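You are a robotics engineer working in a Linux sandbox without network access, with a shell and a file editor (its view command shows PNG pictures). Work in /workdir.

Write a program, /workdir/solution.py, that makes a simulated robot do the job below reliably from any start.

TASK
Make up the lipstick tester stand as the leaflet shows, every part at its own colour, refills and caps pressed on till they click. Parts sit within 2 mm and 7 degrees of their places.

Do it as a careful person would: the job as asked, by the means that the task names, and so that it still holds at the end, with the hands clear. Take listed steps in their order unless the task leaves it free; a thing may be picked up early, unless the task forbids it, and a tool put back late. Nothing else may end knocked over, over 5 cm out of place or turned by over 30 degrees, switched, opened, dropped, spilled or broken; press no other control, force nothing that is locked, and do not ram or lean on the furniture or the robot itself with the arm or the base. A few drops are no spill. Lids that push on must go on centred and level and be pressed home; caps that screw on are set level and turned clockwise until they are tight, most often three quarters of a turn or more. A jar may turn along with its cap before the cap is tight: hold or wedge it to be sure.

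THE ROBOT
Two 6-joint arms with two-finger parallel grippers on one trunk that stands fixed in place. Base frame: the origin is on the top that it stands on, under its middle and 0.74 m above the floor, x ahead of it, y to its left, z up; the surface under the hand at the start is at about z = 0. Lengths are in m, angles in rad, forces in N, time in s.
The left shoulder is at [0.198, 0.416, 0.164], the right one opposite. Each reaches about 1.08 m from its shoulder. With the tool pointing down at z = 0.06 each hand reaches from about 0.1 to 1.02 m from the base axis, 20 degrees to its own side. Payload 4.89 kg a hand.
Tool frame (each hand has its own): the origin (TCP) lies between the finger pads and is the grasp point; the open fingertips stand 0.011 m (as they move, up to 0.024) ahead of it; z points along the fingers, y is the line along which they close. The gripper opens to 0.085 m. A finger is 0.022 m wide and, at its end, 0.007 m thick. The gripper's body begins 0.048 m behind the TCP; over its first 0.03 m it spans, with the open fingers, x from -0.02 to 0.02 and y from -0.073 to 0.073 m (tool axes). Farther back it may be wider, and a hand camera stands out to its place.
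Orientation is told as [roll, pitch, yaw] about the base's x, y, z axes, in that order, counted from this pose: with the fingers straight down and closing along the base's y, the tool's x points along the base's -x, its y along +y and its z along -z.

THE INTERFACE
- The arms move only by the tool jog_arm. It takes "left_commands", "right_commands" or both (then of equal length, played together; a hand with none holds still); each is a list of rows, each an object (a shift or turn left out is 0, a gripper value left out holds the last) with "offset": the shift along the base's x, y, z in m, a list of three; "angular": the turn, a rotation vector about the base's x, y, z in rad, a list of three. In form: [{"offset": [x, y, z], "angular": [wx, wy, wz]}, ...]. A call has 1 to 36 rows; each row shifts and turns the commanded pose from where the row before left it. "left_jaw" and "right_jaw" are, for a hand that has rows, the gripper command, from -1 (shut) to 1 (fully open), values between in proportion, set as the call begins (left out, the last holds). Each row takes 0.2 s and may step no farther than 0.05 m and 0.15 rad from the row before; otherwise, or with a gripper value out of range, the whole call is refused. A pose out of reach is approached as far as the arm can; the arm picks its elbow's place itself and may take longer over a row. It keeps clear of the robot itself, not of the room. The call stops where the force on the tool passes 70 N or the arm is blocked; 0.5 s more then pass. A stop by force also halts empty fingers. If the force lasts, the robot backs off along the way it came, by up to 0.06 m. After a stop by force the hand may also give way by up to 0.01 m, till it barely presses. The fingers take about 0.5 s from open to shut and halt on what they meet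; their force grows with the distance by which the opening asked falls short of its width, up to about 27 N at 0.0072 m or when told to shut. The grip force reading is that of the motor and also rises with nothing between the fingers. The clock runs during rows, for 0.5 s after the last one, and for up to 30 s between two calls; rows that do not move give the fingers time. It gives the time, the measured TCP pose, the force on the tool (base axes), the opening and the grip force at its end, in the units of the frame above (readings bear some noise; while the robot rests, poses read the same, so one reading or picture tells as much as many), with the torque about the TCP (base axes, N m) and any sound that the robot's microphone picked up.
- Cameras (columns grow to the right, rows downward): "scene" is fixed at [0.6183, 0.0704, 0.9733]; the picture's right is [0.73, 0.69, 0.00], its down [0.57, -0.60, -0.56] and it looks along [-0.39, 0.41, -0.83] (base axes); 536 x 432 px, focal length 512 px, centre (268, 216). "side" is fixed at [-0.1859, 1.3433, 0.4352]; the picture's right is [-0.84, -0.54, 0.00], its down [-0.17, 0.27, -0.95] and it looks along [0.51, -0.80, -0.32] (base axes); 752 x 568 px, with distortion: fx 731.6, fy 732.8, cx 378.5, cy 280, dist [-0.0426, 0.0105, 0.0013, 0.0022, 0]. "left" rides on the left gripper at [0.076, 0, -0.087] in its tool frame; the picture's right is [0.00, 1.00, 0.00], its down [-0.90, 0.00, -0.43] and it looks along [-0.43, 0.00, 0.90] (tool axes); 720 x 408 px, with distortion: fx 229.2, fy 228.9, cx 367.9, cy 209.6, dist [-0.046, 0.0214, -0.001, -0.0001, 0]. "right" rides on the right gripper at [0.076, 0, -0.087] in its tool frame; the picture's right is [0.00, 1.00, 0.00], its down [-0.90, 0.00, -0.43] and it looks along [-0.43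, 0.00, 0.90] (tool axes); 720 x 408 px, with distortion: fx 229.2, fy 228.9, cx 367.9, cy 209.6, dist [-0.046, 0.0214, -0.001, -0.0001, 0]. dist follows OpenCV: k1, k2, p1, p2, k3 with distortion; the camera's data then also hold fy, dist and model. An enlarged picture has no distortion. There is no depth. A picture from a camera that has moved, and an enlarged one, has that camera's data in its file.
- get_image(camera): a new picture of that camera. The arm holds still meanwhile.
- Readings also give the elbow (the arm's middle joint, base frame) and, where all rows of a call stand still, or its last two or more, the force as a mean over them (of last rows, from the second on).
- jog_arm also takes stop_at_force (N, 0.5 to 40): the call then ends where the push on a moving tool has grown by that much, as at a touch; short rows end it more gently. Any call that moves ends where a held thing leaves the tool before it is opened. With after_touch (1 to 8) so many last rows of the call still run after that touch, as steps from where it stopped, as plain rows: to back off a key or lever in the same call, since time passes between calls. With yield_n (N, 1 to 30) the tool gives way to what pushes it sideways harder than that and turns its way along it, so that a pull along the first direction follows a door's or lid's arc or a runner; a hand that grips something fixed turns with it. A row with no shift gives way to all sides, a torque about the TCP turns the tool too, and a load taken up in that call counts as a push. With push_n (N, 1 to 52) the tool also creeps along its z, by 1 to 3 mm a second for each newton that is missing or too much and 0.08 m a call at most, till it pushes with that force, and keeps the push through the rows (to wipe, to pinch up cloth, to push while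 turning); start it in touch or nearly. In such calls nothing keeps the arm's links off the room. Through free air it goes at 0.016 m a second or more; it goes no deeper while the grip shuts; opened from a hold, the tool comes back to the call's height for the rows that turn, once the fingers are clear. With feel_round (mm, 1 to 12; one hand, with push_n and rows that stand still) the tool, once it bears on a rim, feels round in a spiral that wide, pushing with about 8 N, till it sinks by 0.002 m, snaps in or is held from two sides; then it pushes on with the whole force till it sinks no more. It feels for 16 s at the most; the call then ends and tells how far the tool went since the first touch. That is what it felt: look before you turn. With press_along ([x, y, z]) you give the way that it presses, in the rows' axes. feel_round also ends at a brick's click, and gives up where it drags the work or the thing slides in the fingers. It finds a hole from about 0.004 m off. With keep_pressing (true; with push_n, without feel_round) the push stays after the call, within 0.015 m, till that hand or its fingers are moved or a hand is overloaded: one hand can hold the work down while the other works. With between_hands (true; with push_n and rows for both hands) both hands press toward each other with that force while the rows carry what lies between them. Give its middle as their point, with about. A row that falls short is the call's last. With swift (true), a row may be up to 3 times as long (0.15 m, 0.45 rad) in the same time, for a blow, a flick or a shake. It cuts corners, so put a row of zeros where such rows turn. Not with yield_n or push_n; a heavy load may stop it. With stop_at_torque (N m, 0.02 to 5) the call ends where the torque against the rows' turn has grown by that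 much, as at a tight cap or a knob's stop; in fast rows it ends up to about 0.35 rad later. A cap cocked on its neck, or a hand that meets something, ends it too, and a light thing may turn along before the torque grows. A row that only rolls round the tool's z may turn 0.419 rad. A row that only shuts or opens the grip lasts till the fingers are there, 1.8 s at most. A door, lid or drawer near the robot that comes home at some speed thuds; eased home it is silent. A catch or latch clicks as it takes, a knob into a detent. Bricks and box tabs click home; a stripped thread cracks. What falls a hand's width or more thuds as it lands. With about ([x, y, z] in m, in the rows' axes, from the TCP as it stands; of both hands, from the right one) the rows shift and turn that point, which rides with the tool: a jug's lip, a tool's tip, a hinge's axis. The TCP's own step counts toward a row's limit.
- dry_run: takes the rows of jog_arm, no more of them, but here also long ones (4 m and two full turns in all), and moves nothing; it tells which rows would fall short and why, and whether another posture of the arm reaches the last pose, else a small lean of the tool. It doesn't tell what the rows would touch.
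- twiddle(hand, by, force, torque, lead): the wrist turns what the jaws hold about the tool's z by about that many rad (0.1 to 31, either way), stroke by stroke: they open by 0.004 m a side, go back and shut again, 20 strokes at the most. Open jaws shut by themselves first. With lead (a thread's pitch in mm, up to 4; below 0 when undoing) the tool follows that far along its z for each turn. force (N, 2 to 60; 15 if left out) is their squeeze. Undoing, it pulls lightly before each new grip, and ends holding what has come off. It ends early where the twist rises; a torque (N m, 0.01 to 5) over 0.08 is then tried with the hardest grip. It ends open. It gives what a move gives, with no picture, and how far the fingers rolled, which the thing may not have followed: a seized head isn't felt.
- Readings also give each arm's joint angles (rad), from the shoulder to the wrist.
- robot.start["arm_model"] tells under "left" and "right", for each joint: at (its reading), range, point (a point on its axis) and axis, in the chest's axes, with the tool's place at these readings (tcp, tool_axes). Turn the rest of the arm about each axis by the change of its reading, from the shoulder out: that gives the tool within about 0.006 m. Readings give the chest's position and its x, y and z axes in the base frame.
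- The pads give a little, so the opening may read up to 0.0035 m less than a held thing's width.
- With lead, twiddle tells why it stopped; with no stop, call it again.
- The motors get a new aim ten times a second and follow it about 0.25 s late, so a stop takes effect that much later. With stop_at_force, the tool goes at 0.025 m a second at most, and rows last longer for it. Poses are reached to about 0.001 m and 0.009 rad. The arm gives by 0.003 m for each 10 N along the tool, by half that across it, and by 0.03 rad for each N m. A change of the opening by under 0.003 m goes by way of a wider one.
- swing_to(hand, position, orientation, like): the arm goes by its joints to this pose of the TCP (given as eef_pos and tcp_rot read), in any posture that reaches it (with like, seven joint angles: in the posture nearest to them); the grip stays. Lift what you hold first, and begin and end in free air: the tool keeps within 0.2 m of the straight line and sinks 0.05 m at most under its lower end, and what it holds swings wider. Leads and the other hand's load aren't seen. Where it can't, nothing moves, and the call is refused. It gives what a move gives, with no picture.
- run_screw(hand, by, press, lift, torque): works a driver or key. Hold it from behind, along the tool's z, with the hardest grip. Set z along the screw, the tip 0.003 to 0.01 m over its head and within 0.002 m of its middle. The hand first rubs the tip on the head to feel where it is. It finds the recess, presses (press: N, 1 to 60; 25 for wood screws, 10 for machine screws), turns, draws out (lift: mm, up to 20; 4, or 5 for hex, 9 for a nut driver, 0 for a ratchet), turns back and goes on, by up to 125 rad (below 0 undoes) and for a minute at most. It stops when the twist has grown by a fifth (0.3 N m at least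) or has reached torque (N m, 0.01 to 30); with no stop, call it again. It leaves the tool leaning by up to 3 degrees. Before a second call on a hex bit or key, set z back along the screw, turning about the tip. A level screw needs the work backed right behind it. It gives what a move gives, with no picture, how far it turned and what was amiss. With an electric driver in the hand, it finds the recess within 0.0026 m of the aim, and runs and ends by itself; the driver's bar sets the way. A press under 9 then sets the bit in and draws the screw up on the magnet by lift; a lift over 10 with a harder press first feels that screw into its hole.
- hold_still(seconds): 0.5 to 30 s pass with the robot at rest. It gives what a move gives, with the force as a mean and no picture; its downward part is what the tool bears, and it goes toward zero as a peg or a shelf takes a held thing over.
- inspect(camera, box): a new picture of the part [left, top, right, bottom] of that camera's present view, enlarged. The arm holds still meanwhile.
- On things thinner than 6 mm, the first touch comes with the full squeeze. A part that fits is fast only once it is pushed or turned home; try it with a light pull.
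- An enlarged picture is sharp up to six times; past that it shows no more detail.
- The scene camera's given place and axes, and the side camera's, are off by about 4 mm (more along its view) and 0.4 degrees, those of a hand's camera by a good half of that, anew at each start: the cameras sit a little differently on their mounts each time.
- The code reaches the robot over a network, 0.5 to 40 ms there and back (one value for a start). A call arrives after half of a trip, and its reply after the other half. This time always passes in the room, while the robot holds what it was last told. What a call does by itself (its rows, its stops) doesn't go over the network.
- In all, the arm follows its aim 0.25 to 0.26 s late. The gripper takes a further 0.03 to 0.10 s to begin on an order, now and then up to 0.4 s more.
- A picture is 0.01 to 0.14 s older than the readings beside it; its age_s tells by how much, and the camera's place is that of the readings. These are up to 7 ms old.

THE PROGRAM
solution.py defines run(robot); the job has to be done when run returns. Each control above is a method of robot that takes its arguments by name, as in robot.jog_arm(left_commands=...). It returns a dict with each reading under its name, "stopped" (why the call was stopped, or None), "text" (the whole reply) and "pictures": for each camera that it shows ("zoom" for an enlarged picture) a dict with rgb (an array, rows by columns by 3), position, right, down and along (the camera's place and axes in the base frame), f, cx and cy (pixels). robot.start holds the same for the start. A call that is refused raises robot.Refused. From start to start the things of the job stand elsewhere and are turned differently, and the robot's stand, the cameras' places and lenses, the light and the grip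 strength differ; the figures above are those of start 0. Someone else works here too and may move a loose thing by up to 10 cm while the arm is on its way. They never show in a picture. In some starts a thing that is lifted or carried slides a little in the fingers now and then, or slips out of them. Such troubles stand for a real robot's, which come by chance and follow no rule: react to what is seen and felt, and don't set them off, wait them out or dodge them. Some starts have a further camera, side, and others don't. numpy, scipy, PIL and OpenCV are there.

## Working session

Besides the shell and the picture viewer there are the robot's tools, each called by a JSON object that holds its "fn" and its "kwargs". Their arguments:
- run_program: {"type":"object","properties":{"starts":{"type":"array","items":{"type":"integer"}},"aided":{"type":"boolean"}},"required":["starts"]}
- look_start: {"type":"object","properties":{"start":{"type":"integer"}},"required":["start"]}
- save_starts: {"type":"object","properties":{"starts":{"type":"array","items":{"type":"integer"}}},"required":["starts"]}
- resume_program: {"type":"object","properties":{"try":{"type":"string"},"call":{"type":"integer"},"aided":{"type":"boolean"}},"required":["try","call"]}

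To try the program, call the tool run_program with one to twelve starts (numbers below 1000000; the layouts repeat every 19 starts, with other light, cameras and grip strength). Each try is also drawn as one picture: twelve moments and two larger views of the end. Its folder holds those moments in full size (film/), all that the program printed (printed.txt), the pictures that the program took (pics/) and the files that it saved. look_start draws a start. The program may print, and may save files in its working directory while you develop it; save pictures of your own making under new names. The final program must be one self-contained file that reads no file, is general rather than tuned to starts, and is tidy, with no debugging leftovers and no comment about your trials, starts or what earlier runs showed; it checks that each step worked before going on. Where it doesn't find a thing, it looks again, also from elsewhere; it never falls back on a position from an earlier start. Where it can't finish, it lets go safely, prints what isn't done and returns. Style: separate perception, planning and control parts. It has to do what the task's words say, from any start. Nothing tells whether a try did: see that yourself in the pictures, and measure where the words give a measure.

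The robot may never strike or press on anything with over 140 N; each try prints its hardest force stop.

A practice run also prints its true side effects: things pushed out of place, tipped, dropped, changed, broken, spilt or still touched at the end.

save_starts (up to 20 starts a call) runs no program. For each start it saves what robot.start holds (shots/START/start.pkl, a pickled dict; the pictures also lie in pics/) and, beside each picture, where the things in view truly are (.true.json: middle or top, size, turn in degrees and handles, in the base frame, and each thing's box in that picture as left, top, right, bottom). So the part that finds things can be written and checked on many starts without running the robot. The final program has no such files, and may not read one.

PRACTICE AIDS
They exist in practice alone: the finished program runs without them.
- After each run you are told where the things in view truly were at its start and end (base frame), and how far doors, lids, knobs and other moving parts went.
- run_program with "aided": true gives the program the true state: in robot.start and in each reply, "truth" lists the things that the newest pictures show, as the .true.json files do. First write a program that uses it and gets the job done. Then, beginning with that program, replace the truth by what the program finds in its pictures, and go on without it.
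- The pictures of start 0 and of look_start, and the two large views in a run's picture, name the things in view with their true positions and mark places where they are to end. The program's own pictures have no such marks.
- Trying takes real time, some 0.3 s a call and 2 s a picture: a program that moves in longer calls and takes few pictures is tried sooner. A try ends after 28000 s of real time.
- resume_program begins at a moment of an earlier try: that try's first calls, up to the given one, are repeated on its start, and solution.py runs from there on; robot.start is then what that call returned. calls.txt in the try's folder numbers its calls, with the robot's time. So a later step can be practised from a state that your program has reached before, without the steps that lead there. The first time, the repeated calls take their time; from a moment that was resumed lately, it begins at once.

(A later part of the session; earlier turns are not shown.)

View /workdir/v/a.png

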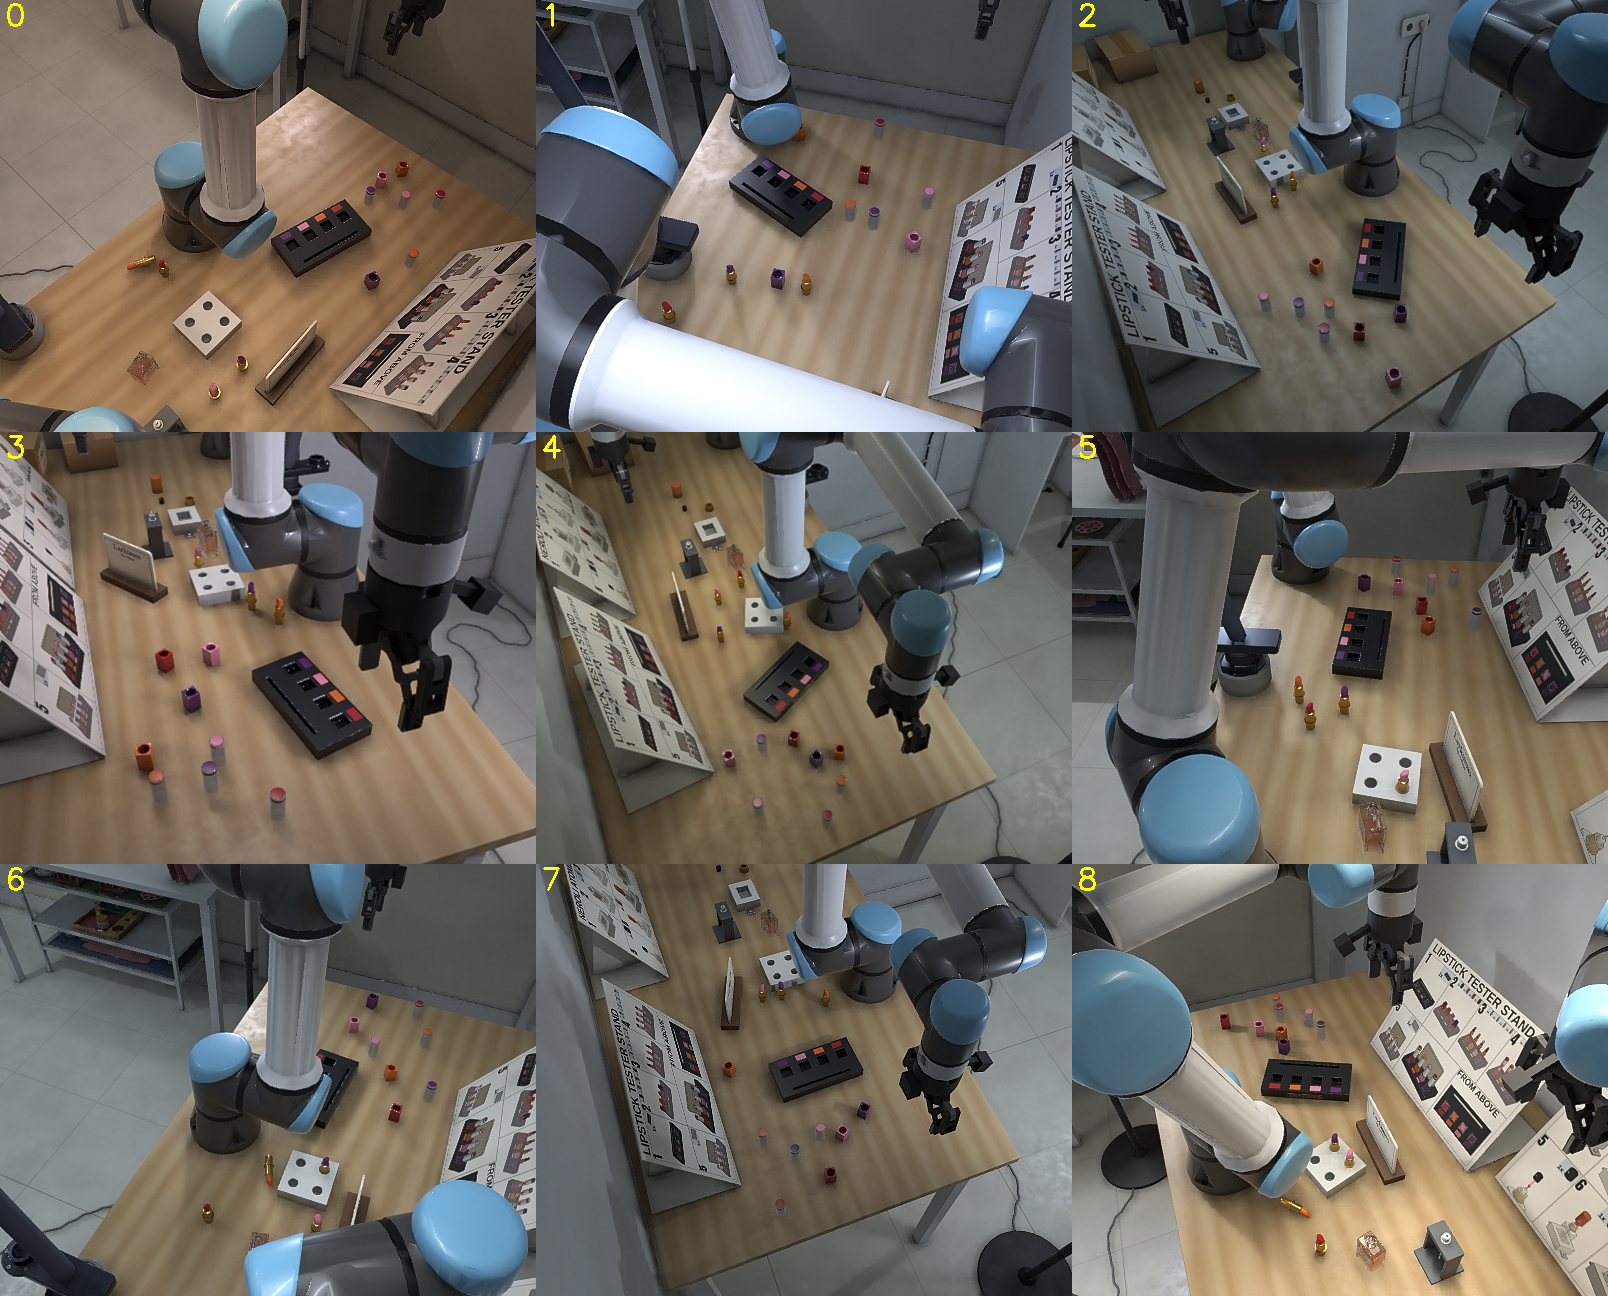

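View /workdir/v/b.png

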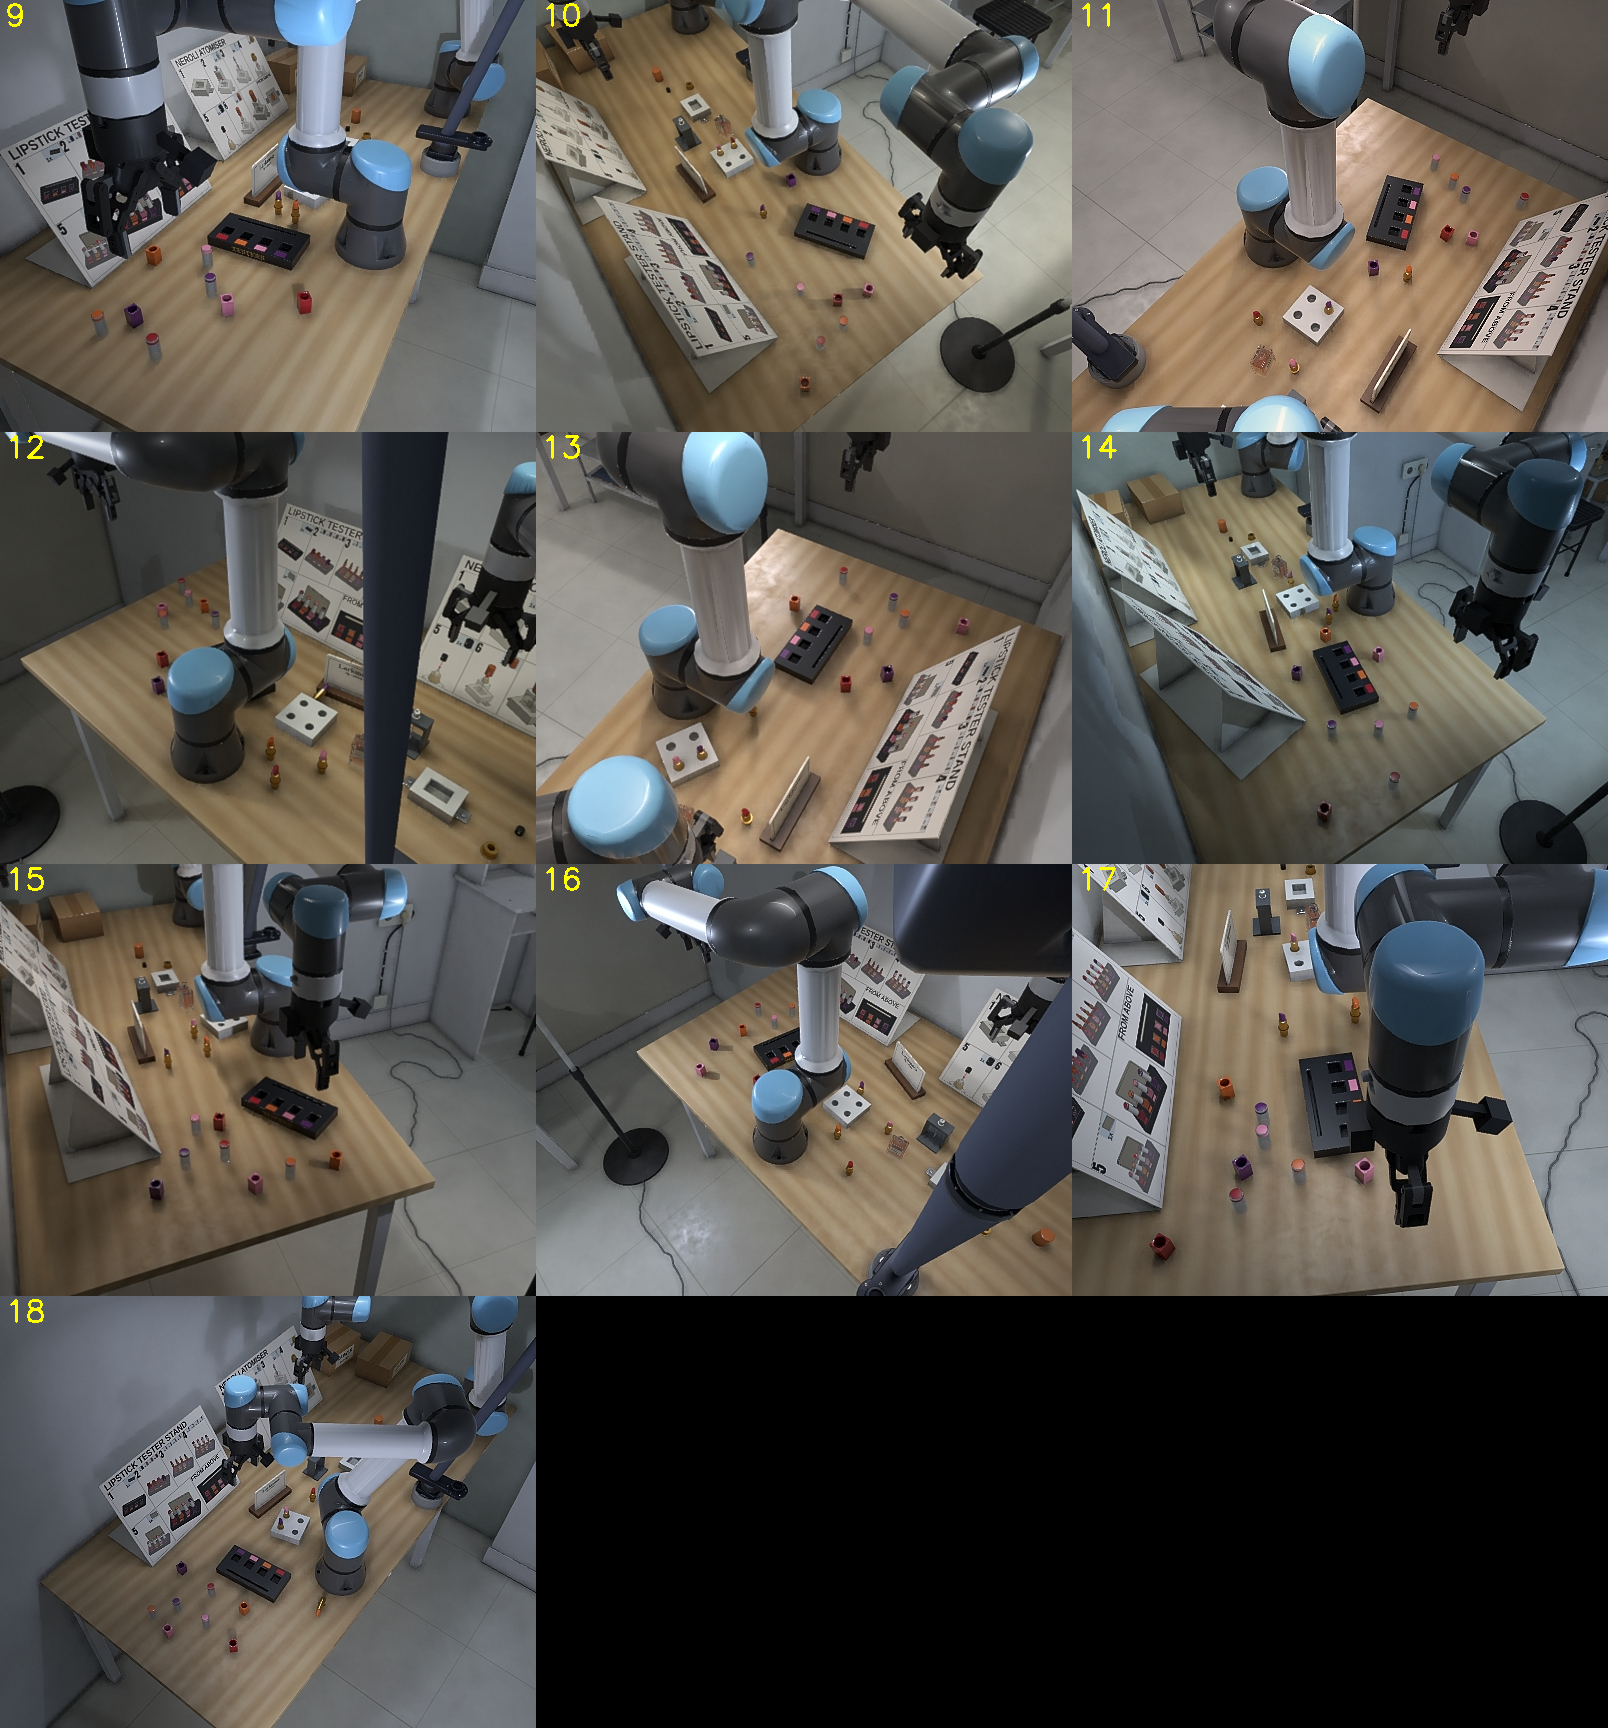

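```bash
cd /workdir; cat > solution.py <<'E'
import numpy as np, cv2, pickle
def run(robot):
    def sv(n,p): cv2.imwrite(n+'.png',p['rgb'][:,:,::-1])
    r=robot.inspect(camera='side',box=[60,150,360,380]); print(r['text'], {k:v for k,v in r['pictures']['zoom'].items() if k!='rgb'}, r['pictures']['zoom']['rgb'].shape)
    r=robot.inspect(camera='scene',box=[320,235,536,425])
    r=robot.jog_arm(left_commands=[dict(offset=[0.015,-0.03,0],angular=[0,-0.05,0])]*10)
    print(r['text'],r['pictures'].keys())
    r=robot.get_image(camera='left');print(r['text'])
    r=robot.inspect(camera='left',box=[200,60,540,300]);print(r['text'],{k:v for k,v in r['pictures']['zoom'].items() if k!='rgb'}, r['pictures']['zoom']['rgb'].shape)
    r=robot.inspect(camera='side',box=[60,150,360,380])
    r=robot.inspect(camera='side',box=[140,310,350,480])
    r=robot.inspect(camera='side',box=[300,300,480,420])
    r=robot.inspect(camera='side',box=[350,220,540,330])
    print(robot.start.get('truth'))
E
```

```text
(no output)
```

{"fn": "run_program", "kwargs": {"starts": [0], "aided": true}}

```text
start 0: the program ran to its end; ended at 3 s after 9 calls; force stops 0; side effects: none; picture: runs/002_start0/film.png
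truly, at the start (base frame, m): black tester stand middle [0.293, 0.58, 0.013], turned -105.0 degrees; red lipstick case middle [0.135, 0.521, 0.018], turned 45.0 degrees; orange lipstick case middle [0.313, 0.858, 0.018], turned 140.0 degrees; pink lipstick case middle [0.297, 0.797, 0.018], turned -73.0 degrees; purple lipstick case middle [0.44, 0.567, 0.018], turned -23.0 degrees; cream header sign middle [0.434, 0.323, 0.055], turned -88.0 degrees; red lipstick refill middle [0.107, 0.288, 0.031], turned -58.0 degrees; red-topped cap middle [0.427, 0.835, 0.024], turned 105.0 degrees; orange lipstick refill middle [0.051, 0.268, 0.009], turned -17.0 degrees; orange-topped cap middle [0.47, 0.665, 0.024], turned 40.0 degrees; pink lipstick refill middle [0.368, 0.187, 0.031], turned 2.0 degrees; pink-topped cap middle [0.371, 0.779, 0.024], turned 117.0 degrees; purple lipstick refill middle [0.368, 0.258, 0.031], turned -164.0 degrees; purple-topped cap middle [0.306, 0.736, 0.024], turned 80.0 degrees; spray pump middle [0.355, 0.08, 0.057], turned -90.0 degrees; leaflet middle [0.639, -0.025, 0.133], turned -90.0 degrees
truly, at the end (base frame, m): black tester stand middle [0.293, 0.58, 0.013], turned -105.0 degrees; red lipstick case middle [0.135, 0.521, 0.018], turned 45.0 degrees; orange lipstick case middle [0.313, 0.858, 0.018], turned 140.0 degrees; pink lipstick case middle [0.297, 0.797, 0.018], turned -73.0 degrees; purple lipstick case middle [0.44, 0.567, 0.018], turned -23.0 degrees; cream header sign middle [0.434, 0.323, 0.055], turned -88.0 degrees; red lipstick refill middle [0.107, 0.288, 0.031], turned -58.0 degrees; red-topped cap middle [0.427, 0.835, 0.024], turned 105.0 degrees; orange lipstick refill middle [0.051, 0.268, 0.009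], turned -17.0 degrees; orange-topped cap middle [0.47, 0.665, 0.024], turned 40.0 degrees; pink lipstick refill middle [0.368, 0.187, 0.031], turned 2.0 degrees; pink-topped cap middle [0.371, 0.779, 0.024], turned 117.0 degrees; purple lipstick refill middle [0.368, 0.258, 0.031], turned -164.0 degrees; purple-topped cap middle [0.306, 0.736, 0.024], turned 80.0 degrees; spray pump middle [0.355, 0.08, 0.057], turned -90.0 degrees; leaflet middle [0.639, -0.025, 0.133], turned -90.0 degrees
028, 0.8083]), 'along': array([ 8.083e-01, -3.000e-04, -5.886e-01]), 'f': 383.2, 'cx': 356.2, 'cy': 256.0, 'age_s': 0.127} (411, 720, 3)
[{'name': 'black tester stand', 'centre': [0.293, 0.58, 0.013], 'size': [0.2, 0.1, 0.026], 'yaw': -105.0, 'tilt': 0, 'foot_top_z': [0.0, 0.026]}, {'name': 'red lipstick case', 'centre': [0.135, 0.521, 0.018], 'size': [0.022, 0.022, 0.036], 'yaw': 45.0, 'tilt': 0, 'foot_top_z': [0.0, 0.036]}, {'name': 'orange lipstick case', 'centre': [0.313, 0.858, 0.018], 'size': [0.022, 0.022, 0.036], 'yaw': 140.0, 'tilt': 0, 'foot_top_z': [0.0, 0.036]}, {'name': 'pink lipstick case', 'centre': [0.297, 0.797, 0.018], 'size': [0.022, 0.022, 0.036], 'yaw': -73.0, 'tilt': 0, 'foot_top_z': [0.0, 0.036]}, {'name': 'purple lipstick case', 'centre': [0.44, 0.567, 0.018], 'size': [0.022, 0.022, 0.036], 'yaw': -23.0, 'tilt': 0, 'foot_top_z': [0.0, 0.036]}, {'name': 'cream header sign', 'centre': [0.434, 0.323, 0.055], 'size': [0.14, 0.004, 0.1], 'yaw': -88.0, 'tilt': 0, 'foot_top_z': [0.005, 0.105]}, {'name': 'red lipstick refill', 'centre': [0.107, 0.288, 0.031], 'size': [0.021, 0.021, 0.063], 'yaw': -58.0, 'tilt': 0, 'foot_top_z': [0.0, 0.063]}, {'name': 'red-topped cap', 'centre': [0.427, 0.835, 0.024], 'size': [0.021, 0.021, 0.048], 'yaw': 105.0, 'tilt': 0, 'foot_top_z':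 [0.0, 0.048]}, {'name': 'orange lipstick refill', 'centre': [0.051, 0.268, 0.009], 'size': [0.021, 0.021, 0.063], 'yaw': -17.0, 'tilt': 98, 'foot_top_z': [-0.01, 0.028]}, {'name': 'orange-topped cap', 'centre': [0.47, 0.665, 0.024], 'size': [0.021, 0.021, 0.048], 'yaw': 40.0, 'tilt': 0, 'foot_top_z': [0.0, 0.048]}, {'name': 'pink lipstick refill', 'centre': [0.368, 0.187, 0.031], 'size': [0.021, 0.021, 0.063], 'yaw': 2.0, 'tilt': 0, 'foot_top_z': [0.0, 0.063]}, {'name': 'pink-topped cap', 'centre': [0.371, 0.779, 0.024], 'size': [0.021, 0.021, 0.048], 'yaw': 117.0, 'tilt': 0, 'foot_top_z': [0.0, 0.048]}, {'name': 'purple lipstick refill', 'centre': [0.368, 0.258, 0.031], 'size': [0.021, 0.021, 0.063], 'yaw': -164.0, 'tilt': 0, 'foot_top_z': [0.0, 0.063]}, {'name': 'purple-topped cap', 'centre': [0.306, 0.736, 0.024], 'size': [0.021, 0.021, 0.048], 'yaw': 80.0, 'tilt': 0, 'foot_top_z': [0.0, 0.048]}, {'name': 'spray pump', 'centre': [0.355, 0.08, 0.057], 'size': [0.016, 0.016, 0.088], 'yaw': -90.0, 'tilt': 0, 'foot_top_z': [0.013, 0.101]}, {'name': 'leaflet', 'centre': [0.639, -0.025, 0.133], 'size': [0.42, 0.193, 0.265], 'yaw': -90.0, 'tilt': 0, 'foot_top_z': [0.0, 0.265]}]
```

```bash
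cd /workdir; ls -R runs/002_start0 | head -60; cat runs/002_start0/calls.txt; head -c 3500 runs/002_start0/printed.txt; ls runs
```

```text
runs/002_start0:
calls.txt
film
film.png
pics
printed.txt
solution.py

runs/002_start0/film:
00_0s.png
01_0s.png
02_0s.png
03_0s.png
04_0s.png
05_0s.png
06_3s.png
07_3s.png
08_3s.png
09_3s.png
10_3s.png
11_3s.png

runs/002_start0/pics:
000_left.json
000_left.png
000_right.json
000_right.png
000_scene.json
000_scene.png
000_side.json
000_side.png
001_zoom.json
001_zoom.png
002_zoom.json
002_zoom.png
004_left.json
004_left.png
005_zoom.json
005_zoom.png
006_zoom.json
006_zoom.png
007_zoom.json
007_zoom.png
008_zoom.json
008_zoom.png
009_zoom.json
009_zoom.png
1 0.1 s inspect
2 0.1 s inspect
3 2.7 s jog_arm
4 2.8 s get_image
5 2.8 s inspect
6 2.9 s inspect
7 2.9 s inspect
8 3.0 s inspect
9 3.0 s inspect
2.44 times; it has an f, cx and cy of its own {'position': array([-0.1859,  1.3433,  0.4352]), 'right': array([-0.8425, -0.5387,  0.    ]), 'down': array([-0.1698,  0.2655, -0.9491]), 'along': array([ 0.5113, -0.7996, -0.3151]), 'f': 1787.5, 'cx': 792.6, 'cy': 321.3, 'age_s': 0.108} (567, 752, 3)
time: 2.7
left_eef_pos: [0.3578, 0.6189, 0.297]
left_tcp_rot: [-0.003, -0.497, 0.001]
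left_force: [0.6, -0.4, -0.9]
left_torque: [0.03, 0.0, 0.0]
left_gripper_width: 0.0851
left_gripper_force: 0.0
left_joint angles: [-1.349, -0.648, 0.0, 2.231, 1.7, 1.086, -1.319]
left_elbow: [0.0124, 0.1703, 0.5024]
right_eef_pos: [0.474, 0.0257, 0.2539]
right_tcp_rot: [0.0, -0.002, 0.0]
right_force: [-0.1, -0.7, 0.5]
right_torque: [0.0, -0.01, 0.01]
right_gripper_width: 0.0855
right_gripper_force: 0.1
right_joint angles: [0.6, 0.26, 0.0, 1.513, 1.775, 1.571, 0.6]
right_elbow: [0.145, -0.355, 0.574]
left joints allow a turn about the tool's z of: [1.745, -4.363]
chest position: [-0.0001, -0.0001, 0.164]
chest axes: [[1.0, -0.0001, 0.0], [0.0001, 1.0, 0.0], [0.0, 0.0, 1.0]] dict_keys([])
taken
1.67 times; it has an f, cx and cy of its own {'position': array([0.2496, 0.62  , 0.3378]), 'right': array([-0.0015,  1.    , -0.0024]), 'down': array([0.5886, 0.0028, 0.8083]), 'along': array([ 8.083e-01, -3.000e-04, -5.886e-01]), 'f': 383.2, 'cx': 356.2, 'cy': 256.0, 'age_s': 0.127} (411, 720, 3)
[{'name': 'black tester stand', 'centre': [0.293, 0.58, 0.013], 'size': [0.2, 0.1, 0.026], 'yaw': -105.0, 'tilt': 0, 'foot_top_z': [0.0, 0.026]}, {'name': 'red lipstick case', 'centre': [0.135, 0.521, 0.018], 'size': [0.022, 0.022, 0.036], 'yaw': 45.0, 'tilt': 0, 'foot_top_z': [0.0, 0.036]}, {'name': 'orange lipstick case', 'centre': [0.313, 0.858, 0.018], 'size': [0.022, 0.022, 0.036], 'yaw': 140.0, 'tilt': 0, 'foot_top_z': [0.0, 0.036]}, {'name': 'pink lipstick case', 'centre': [0.297, 0.797, 0.018], 'size': [0.022, 0.022, 0.036], 'yaw': -73.0, 'tilt': 0, 'foot_top_z': [0.0, 0.036]}, {'name': 'purple lipstick case', 'centre': [0.44, 0.567, 0.018], 'size': [0.022, 0.022, 0.036], 'yaw': -23.0, 'tilt': 0, 'foot_top_z': [0.0, 0.036]}, {'name': 'cream header sign', 'centre': [0.434, 0.323, 0.055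], 'size': [0.14, 0.004, 0.1], 'yaw': -88.0, 'tilt': 0, 'foot_top_z': [0.005, 0.105]}, {'name': 'red lipstick refill', 'centre': [0.107, 0.288, 0.031], 'size': [0.021, 0.021, 0.063], 'yaw': -58.0, 'tilt': 0, 'foot_top_z': [0.0, 0.063]}, {'name': 'red-topped cap', 'centre': [0.427, 0.835, 0.024], 'size': [0.021, 0.021, 0.048], 'yaw': 105.0, 'tilt': 0, 'foot_top_z': [0.0, 0.048]}, {'name': 'orange lipstick refill', 'centre': [0.051, 0.268, 0.009], 'size': [0.021, 0.021, 0.063], 'yaw': -17.0, 'tilt': 98, 'foot_top_z': [-0.01, 0.028]}, {'name': 'orange-topped cap', 'centre': [0.47, 0.665, 0.024], 'size': [0.021, 0.021, 0.048], 'yaw': 40.0, 'tilt': 0, 'foot_top_z': [0.0, 0.048]}, {'name': 'pink lipstick refill', 'centre': [0.368, 0.187, 0.031], 'size': [0.021, 0.021, 0.063], 'yaw': 2.0, 'tilt': 0, 'foot_top_z': [0.0, 0.063]}, {'name': 'pink-topped cap', 'centre': [0.371, 0.779, 0.024], 'size': [0.021, 0.021, 0.048], 'yaw': 117.0, 'tilt': 0, 'foot_top_z': [0.0, 0.048]}, {'name': 'purple lipstick refill', 'centre': [0.368, 0.258, 0.031], 'size': [0.021, 0.021, 0.063], 'yaw': -164.0, 'tilt': 0, 'foot_top_z': [0.0, 0.063]}, {'name': 'purple-topped cap', 'centre': [0.306, 0.736, 0.024], 'size': [0.021, 0.021, 0.048], 'yaw': 80.0, 'tilt': 0, 'foot_top_z': [0.0, 0.048]}, {'name': 'spray pump', 'centre'002_start0
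```

View /workdir/runs/002_start0/film.png

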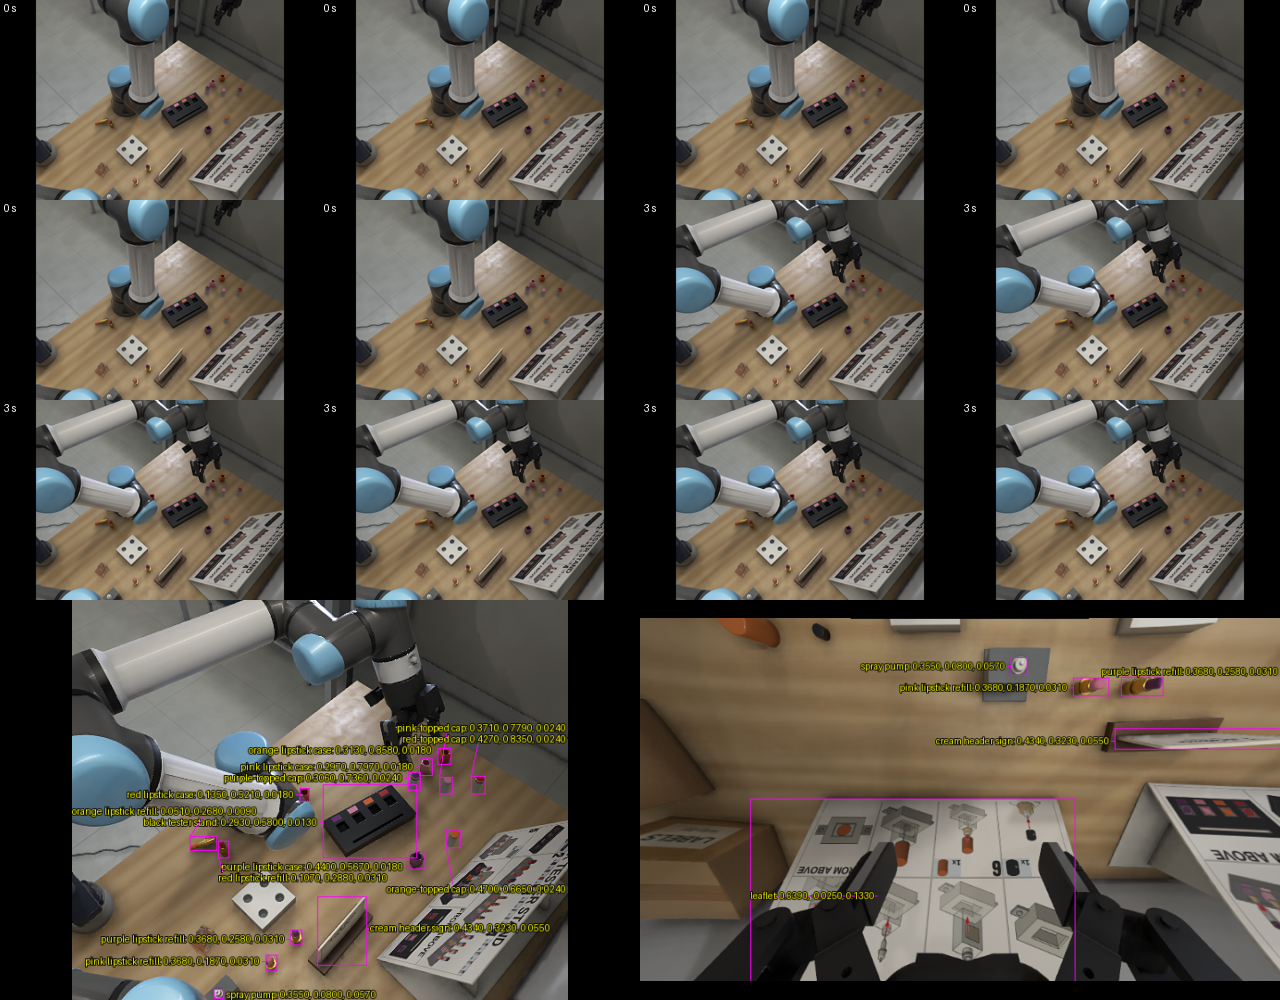

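```bash
cd /workdir; python3 -c "
import cv2,numpy as np
d='runs/002_start0/pics/'
def L(n):
    im=cv2.imread(d+n+'.png'); o=np.zeros((570,752,3),np.uint8); o[:im.shape[0],:im.shape[1]]=im[:570,:752]; return o
cv2.imwrite('v/a.png',np.vstack([np.hstack([L('004_left'),L('006_zoom')]),np.hstack([L('007_zoom'),L('008_zoom')]),np.hstack([L('009_zoom'),L('005_zoom')])]))
"
```

```text
(no output)
```

View /workdir/v/a.png

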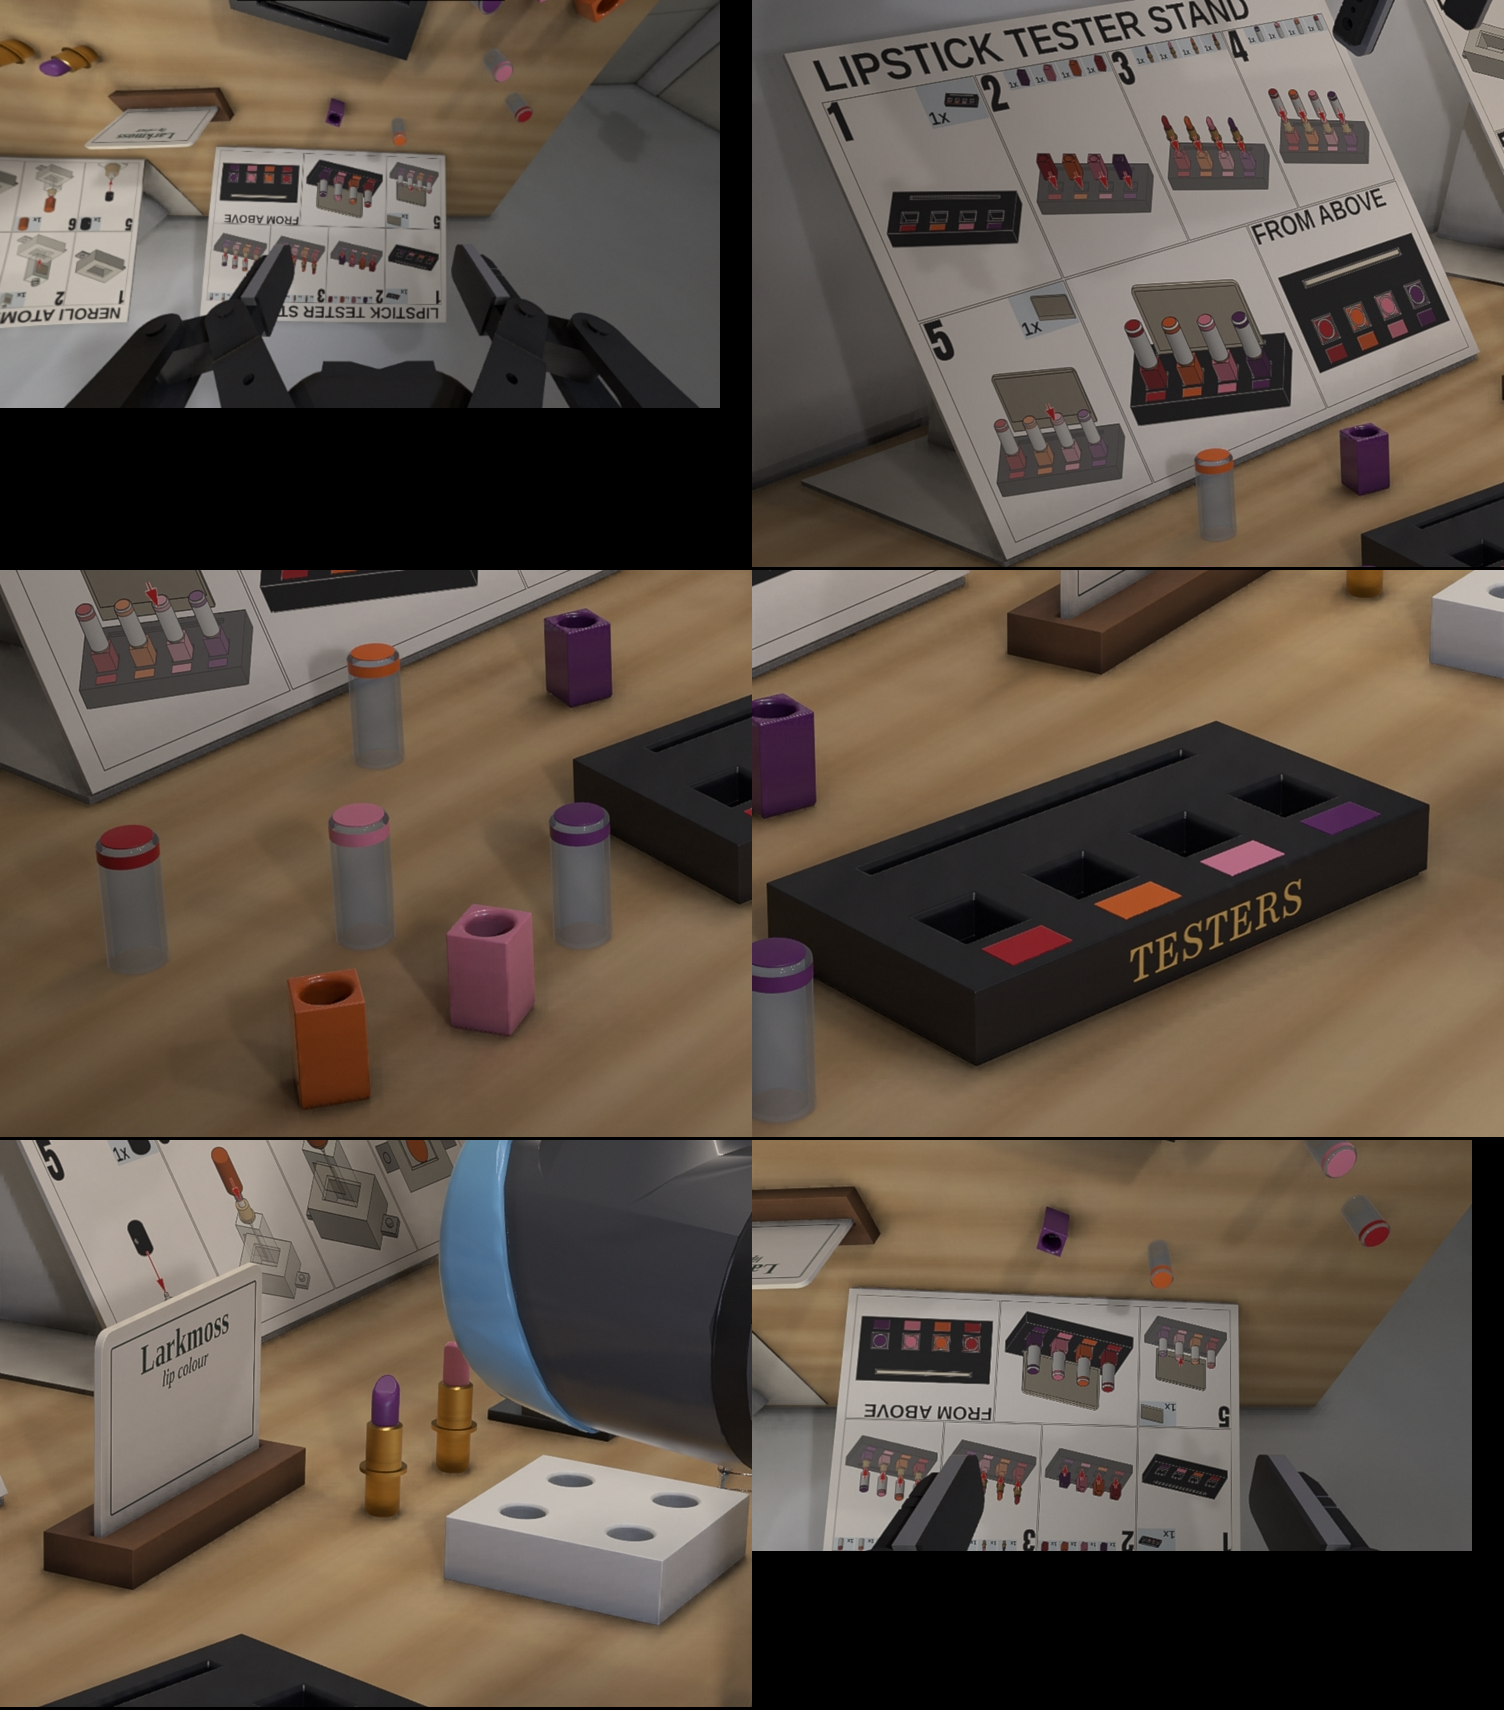

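```bash
cd /workdir; cat > solution.py <<'E'
import numpy as np, cv2, pickle
def run(robot):
    def mv(d,rot=(0,0,0),hand='left',**k):
        n=int(max(1,np.ceil(np.linalg.norm(d)/0.04),np.ceil(np.linalg.norm(rot)/0.12)))
        return robot.jog_arm(**{hand+'_commands':[dict(offset=list(np.array(d)/n),angular=list(np.array(rot)/n))]*n},**k)
    p=np.array(robot.start['left_eef_pos'])
    for tgt in ([0.2,0.6,0.06],[0.2,0.53,0.06],[0.135,0.521,0.03],[0.107,0.288,0.03]):
        t=np.array(tgt)
        r=robot.dry_run(left_commands=[dict(offset=list(np.array([0.4,t[1],0.2])-p)),dict(offset=[t[0]-0.4,0,0]),dict(offset=[0,0,t[2]-0.2])])
        print(tgt,r)
    r=mv([0.27,-0.3,-0.05],[0,-0.5,0])
    print(r)
    r=robot.get_image(camera='left')
    r=robot.inspect(camera='left',box=[180,80,560,300])
    r=robot.inspect(camera='side',box=[150,170,330,300])
    r=robot.inspect(camera='side',box=[90,250,370,380])
    r=robot.inspect(camera='side',box=[410,240,490,310])
    r=robot.inspect(camera='scene',box=[240,315,340,410])
    r=robot.inspect(camera='scene',box=[110,230,200,300])
    r=robot.inspect(camera='right',box=[470,40,620,130])
E
```

```text
(no output)
```

{"fn": "run_program", "kwargs": {"starts": [0]}}

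```text
start 0: the program ran to its end; ended at 4 s after 13 calls; force stops 0; side effects: none; picture: runs/003_start0/film.png
truly, at the start (base frame, m): black tester stand middle [0.293, 0.58, 0.013], turned -105.0 degrees; red lipstick case middle [0.135, 0.521, 0.018], turned 45.0 degrees; orange lipstick case middle [0.313, 0.858, 0.018], turned 140.0 degrees; pink lipstick case middle [0.297, 0.797, 0.018], turned -73.0 degrees; purple lipstick case middle [0.44, 0.567, 0.018], turned -23.0 degrees; cream header sign middle [0.434, 0.323, 0.055], turned -88.0 degrees; red lipstick refill middle [0.107, 0.288, 0.031], turned -58.0 degrees; red-topped cap middle [0.427, 0.835, 0.024], turned 105.0 degrees; orange lipstick refill middle [0.051, 0.268, 0.009], turned -17.0 degrees; orange-topped cap middle [0.47, 0.665, 0.024], turned 40.0 degrees; pink lipstick refill middle [0.368, 0.187, 0.031], turned 2.0 degrees; pink-topped cap middle [0.371, 0.779, 0.024], turned 117.0 degrees; purple lipstick refill middle [0.368, 0.258, 0.031], turned -164.0 degrees; purple-topped cap middle [0.306, 0.736, 0.024], turned 80.0 degrees; spray pump middle [0.355, 0.08, 0.057], turned -90.0 degrees; leaflet middle [0.639, -0.025, 0.133], turned -90.0 degrees
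truly, at the end (base frame, m): black tester stand middle [0.293, 0.58, 0.013], turned -105.0 degrees; red lipstick case middle [0.135, 0.521, 0.018], turned 45.0 degrees; orange lipstick case middle [0.313, 0.858, 0.018], turned 140.0 degrees; pink lipstick case middle [0.297, 0.797, 0.018], turned -73.0 degrees; purple lipstick case middle [0.44, 0.567, 0.018], turned -23.0 degrees; cream header sign middle [0.434, 0.323, 0.055], turned -88.0 degrees; red lipstick refill middle [0.107, 0.288, 0.031], turned -58.0 degrees; red-topped cap middle [0.427, 0.835, 0.024], turned 105.0 degrees; orange lipstick refill middle [0.051, 0.268, 0.009], turned -17.0 degrees; orange-topped cap middle [0.47, 0.665, 0.024], turned 40.0 degrees; pink lipstick refill middle [0.368, 0.187, 0.031], turned 2.0 degrees; pink-topped cap middle [0.371, 0.779, 0.024], turned 117.0 degrees; purple lipstick refill middle [0.368, 0.258, 0.031], turned -164.0 degrees; purple-topped cap middle [0.306, 0.736, 0.024], turned 80.0 degrees; spray pump middle [0.355, 0.08, 0.057], turned -90.0 degrees; leaflet middle [0.62, 0.546, 0.133], turned -93.0 degrees
.192, 0.0] rad about the base axes)", 'pictures': {}}
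[0.135, 0.521, 0.03] {'stopped': None, 'text': "left hand would fall short: row 2, 3 (row 2: the arm would meet the robot's body; short by 0.089 m and 0.0 rad; no clear posture reaches the last pose from here)", 'left hand would fall short': "row 2, 3 (row 2: the arm would meet the robot's body; short by 0.089 m and 0.0 rad; no clear posture reaches the last pose from here)", 'pictures': {}}
[0.107, 0.288, 0.03] {'stopped': None, 'text': "left hand would fall short: row 2, 3 (row 2: the arm would meet the robot's body; short by 0.043 m and 0.0 rad; no clear posture reaches the last pose from here)", 'left hand would fall short': "row 2, 3 (row 2: the arm would meet the robot's body; short by 0.043 m and 0.0 rad; no clear posture reaches the last pose from here)", 'pictures': {}}
{'stopped': None, 'text': "time: 3.7\nleft_eef_pos: [0.4767, 0.6201, 0.2481]\nleft_tcp_rot: [0.002, -0.497, -0.002]\nleft_force: [0.4, -0.5, -0.8]\nleft_torque: [0.04, -0.01, 0.0]\nleft_gripper_width: 0.0851\nleft_gripper_force: 0.0\nleft_joint angles: [-0.965, -0.302, 0.0, 2.234, 2.232, 1.168, -0.906]\nleft_elbow: [-0.0046, 0.3143, 0.5694]\nright_eef_pos: [0.474, 0.0259, 0.254]\nright_tcp_rot: [0.002, -0.002, 0.0]\nright_force: [-0.1, -0.6, 0.6]\nright_torque: [-0.01, -0.01, 0.01]\nright_gripper_width: 0.0855\nright_gripper_force: 0.1\nright_joint angles: [0.6, 0.26, 0.0, 1.513, 1.775, 1.571, 0.6]\nright_elbow: [0.145, -0.355, 0.574]\nleft joints allow a turn about the tool's z of: [2.094, -3.84]\nchest position: [-0.0001, -0.0, 0.164]\nchest axes: [[1.0, 0.0, 0.0], [0.0, 1.0, 0.0], [0.0, 0.0, 1.0]]", 'time': 3.7, 'left_eef_pos': [0.4767, 0.6201, 0.2481], 'left_tcp_rot': [0.002, -0.497, -0.002], 'left_force': [0.4, -0.5, -0.8], 'left_torque': [0.04, -0.01, 0.0], 'left_gripper_width': 0.0851, 'left_gripper_force':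 0.0, 'left_joint angles': [-0.965, -0.302, 0.0, 2.234, 2.232, 1.168, -0.906], 'left_elbow': [-0.0046, 0.3143, 0.5694], 'right_eef_pos': [0.474, 0.0259, 0.254], 'right_tcp_rot': [0.002, -0.002, 0.0], 'right_force': [-0.1, -0.6, 0.6], 'right_torque': [-0.01, -0.01, 0.01], 'right_gripper_width': 0.0855, 'right_gripper_force': 0.1, 'right_joint angles': [0.6, 0.26, 0.0, 1.513, 1.775, 1.571, 0.6], 'right_elbow': [0.145, -0.355, 0.574], "left joints allow a turn about the tool's z of": [2.094, -3.84], 'chest position': [-0.0001, -0.0, 0.164], 'chest axes': [[1.0, 0.0, 0.0], [0.0, 1.0, 0.0], [0.0, 0.0, 1.0]], 'pictures': {}}
```

{"fn": "look_start", "kwargs": {"start": 12}}

```text
time: 0.0
left_eef_pos: [0.2085, 0.9124, 0.3294]
left_tcp_rot: [0.0, 0.0, 0.0]
left_force: [0.4, -0.1, 0.4]
left_torque: [0.0, 0.01, 0.0]
left_gripper_width: 0.0853
left_gripper_force: 0.1
left_joint angles: [-1.543, 0.01, 0.0, 1.606, 1.616, 1.571, -1.543]
left_elbow: [0.0652, 0.4238, 0.5903]
right_eef_pos: [0.3826, 0.0663, 0.2759]
right_tcp_rot: [0.0, 0.0, 0.0]
right_force: [0.7, 0.8, 0.2]
right_torque: [0.0, 0.0, 0.0]
right_gripper_width: 0.0852
right_gripper_force: 0.0
right_joint angles: [0.754, 0.192, 0.0, 1.541, 1.733, 1.571, 0.754]
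right_elbow: [0.1135, -0.3561, 0.5817]
chest position: [-0.0001, -0.0, 0.1641]
chest axes: [[1.0, -0.0004, 0.0], [0.0004, 1.0, 0.0], [0.0, 0.0, 1.0]]
pictures: runs/004_start12/pics/000_scene.png, runs/004_start12/pics/000_right.png, runs/004_start12/pics/000_left.png, runs/004_start12/pics/000_side.png
```

```bash
cd /workdir; head -c 1500 runs/003_start0/printed.txt; cat > mont.py <<'E'
import cv2,numpy as np,sys,glob
def mont(files,out='v/a.png',cols=2,w=None,label=True):
    ims=[cv2.imread(f) if isinstance(f,str) else f for f in files]
    if w: ims=[cv2.resize(i,(w,int(i.shape[0]*w/i.shape[1])),interpolation=cv2.INTER_AREA) for i in ims]
    W=max(i.shape[1] for i in ims); rows=[]
    for k in range(0,len(ims),cols):
        H=max(i.shape[0] for i in ims[k:k+cols]); r=np.zeros((H,W*cols,3),np.uint8)
        for j,i in enumerate(ims[k:k+cols]):
            r[:i.shape[0],j*W:j*W+i.shape[1]]=i
            if label and isinstance(files[k+j],str): cv2.putText(r,files[k+j].split('/')[-1][:-4],(j*W+3,14),0,0.45,(0,255,255),1)
        rows.append(r)
    cv2.imwrite(out,np.vstack(rows))
if __name__=='__main__':
    mont(sys.argv[3:],cols=int(sys.argv[1]),w=int(sys.argv[2]) or None)
E
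python3 mont.py 2 0 runs/003_start0/pics/0{07,08,09,10,11,12}_zoom.png; ls runs/003_start0/pics
```

```text
[0.2, 0.6, 0.06] {'stopped': None, 'text': 'every row is in reach', 'every row is in reach': '', 'pictures': {}}
[0.2, 0.53, 0.06] {'stopped': None, 'text': "left hand would fall short: row 2, 3 (row 2: the arm would meet the robot's body; short by 0.019 m and 0.0 rad; no clear posture reaches the last pose from here; it does with the tool turned by [-0.192, 0.192, 0.0] rad about the base axes)", 'left hand would fall short': "row 2, 3 (row 2: the arm would meet the robot's body; short by 0.019 m and 0.0 rad; no clear posture reaches the last pose from here; it does with the tool turned by [-0.192, 0.192, 0.0] rad about the base axes)", 'pictures': {}}
[0.135, 0.521, 0.03] {'stopped': None, 'text': "left hand would fall short: row 2, 3 (row 2: the arm would meet the robot's body; short by 0.089 m and 0.0 rad; no clear posture reaches the last pose from here)", 'left hand would fall short': "row 2, 3 (row 2: the arm would meet the robot's body; short by 0.089 m and 0.0 rad; no clear posture reaches the last pose from here)", 'pictures': {}}
[0.107, 0.288, 0.03] {'stopped': None, 'text': "left hand would fall short: row 2, 3 (row 2: the arm would meet the robot's body; short by 0.043 m and 0.0 rad; no clear posture reaches the last pose from here)", 'left hand would fall short': "row 2, 3 (row 2: the arm would meet the robot's body; short by 0.043 m and 0.0 rad; no clear posture reaches the last pose from here)", 'pictures': {}}
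{'stopped': None, 'text': "time: 3.7\nleft_eef_po000_left.json
000_left.png
000_right.json
000_right.png
000_scene.json
000_scene.png
000_side.json
000_side.png
006_left.json
006_left.png
007_zoom.json
007_zoom.png
008_zoom.json
008_zoom.png
009_zoom.json
009_zoom.png
010_zoom.json
010_zoom.png
011_zoom.json
011_zoom.png
012_zoom.json
012_zoom.png
013_zoom.json
013_zoom.png
```

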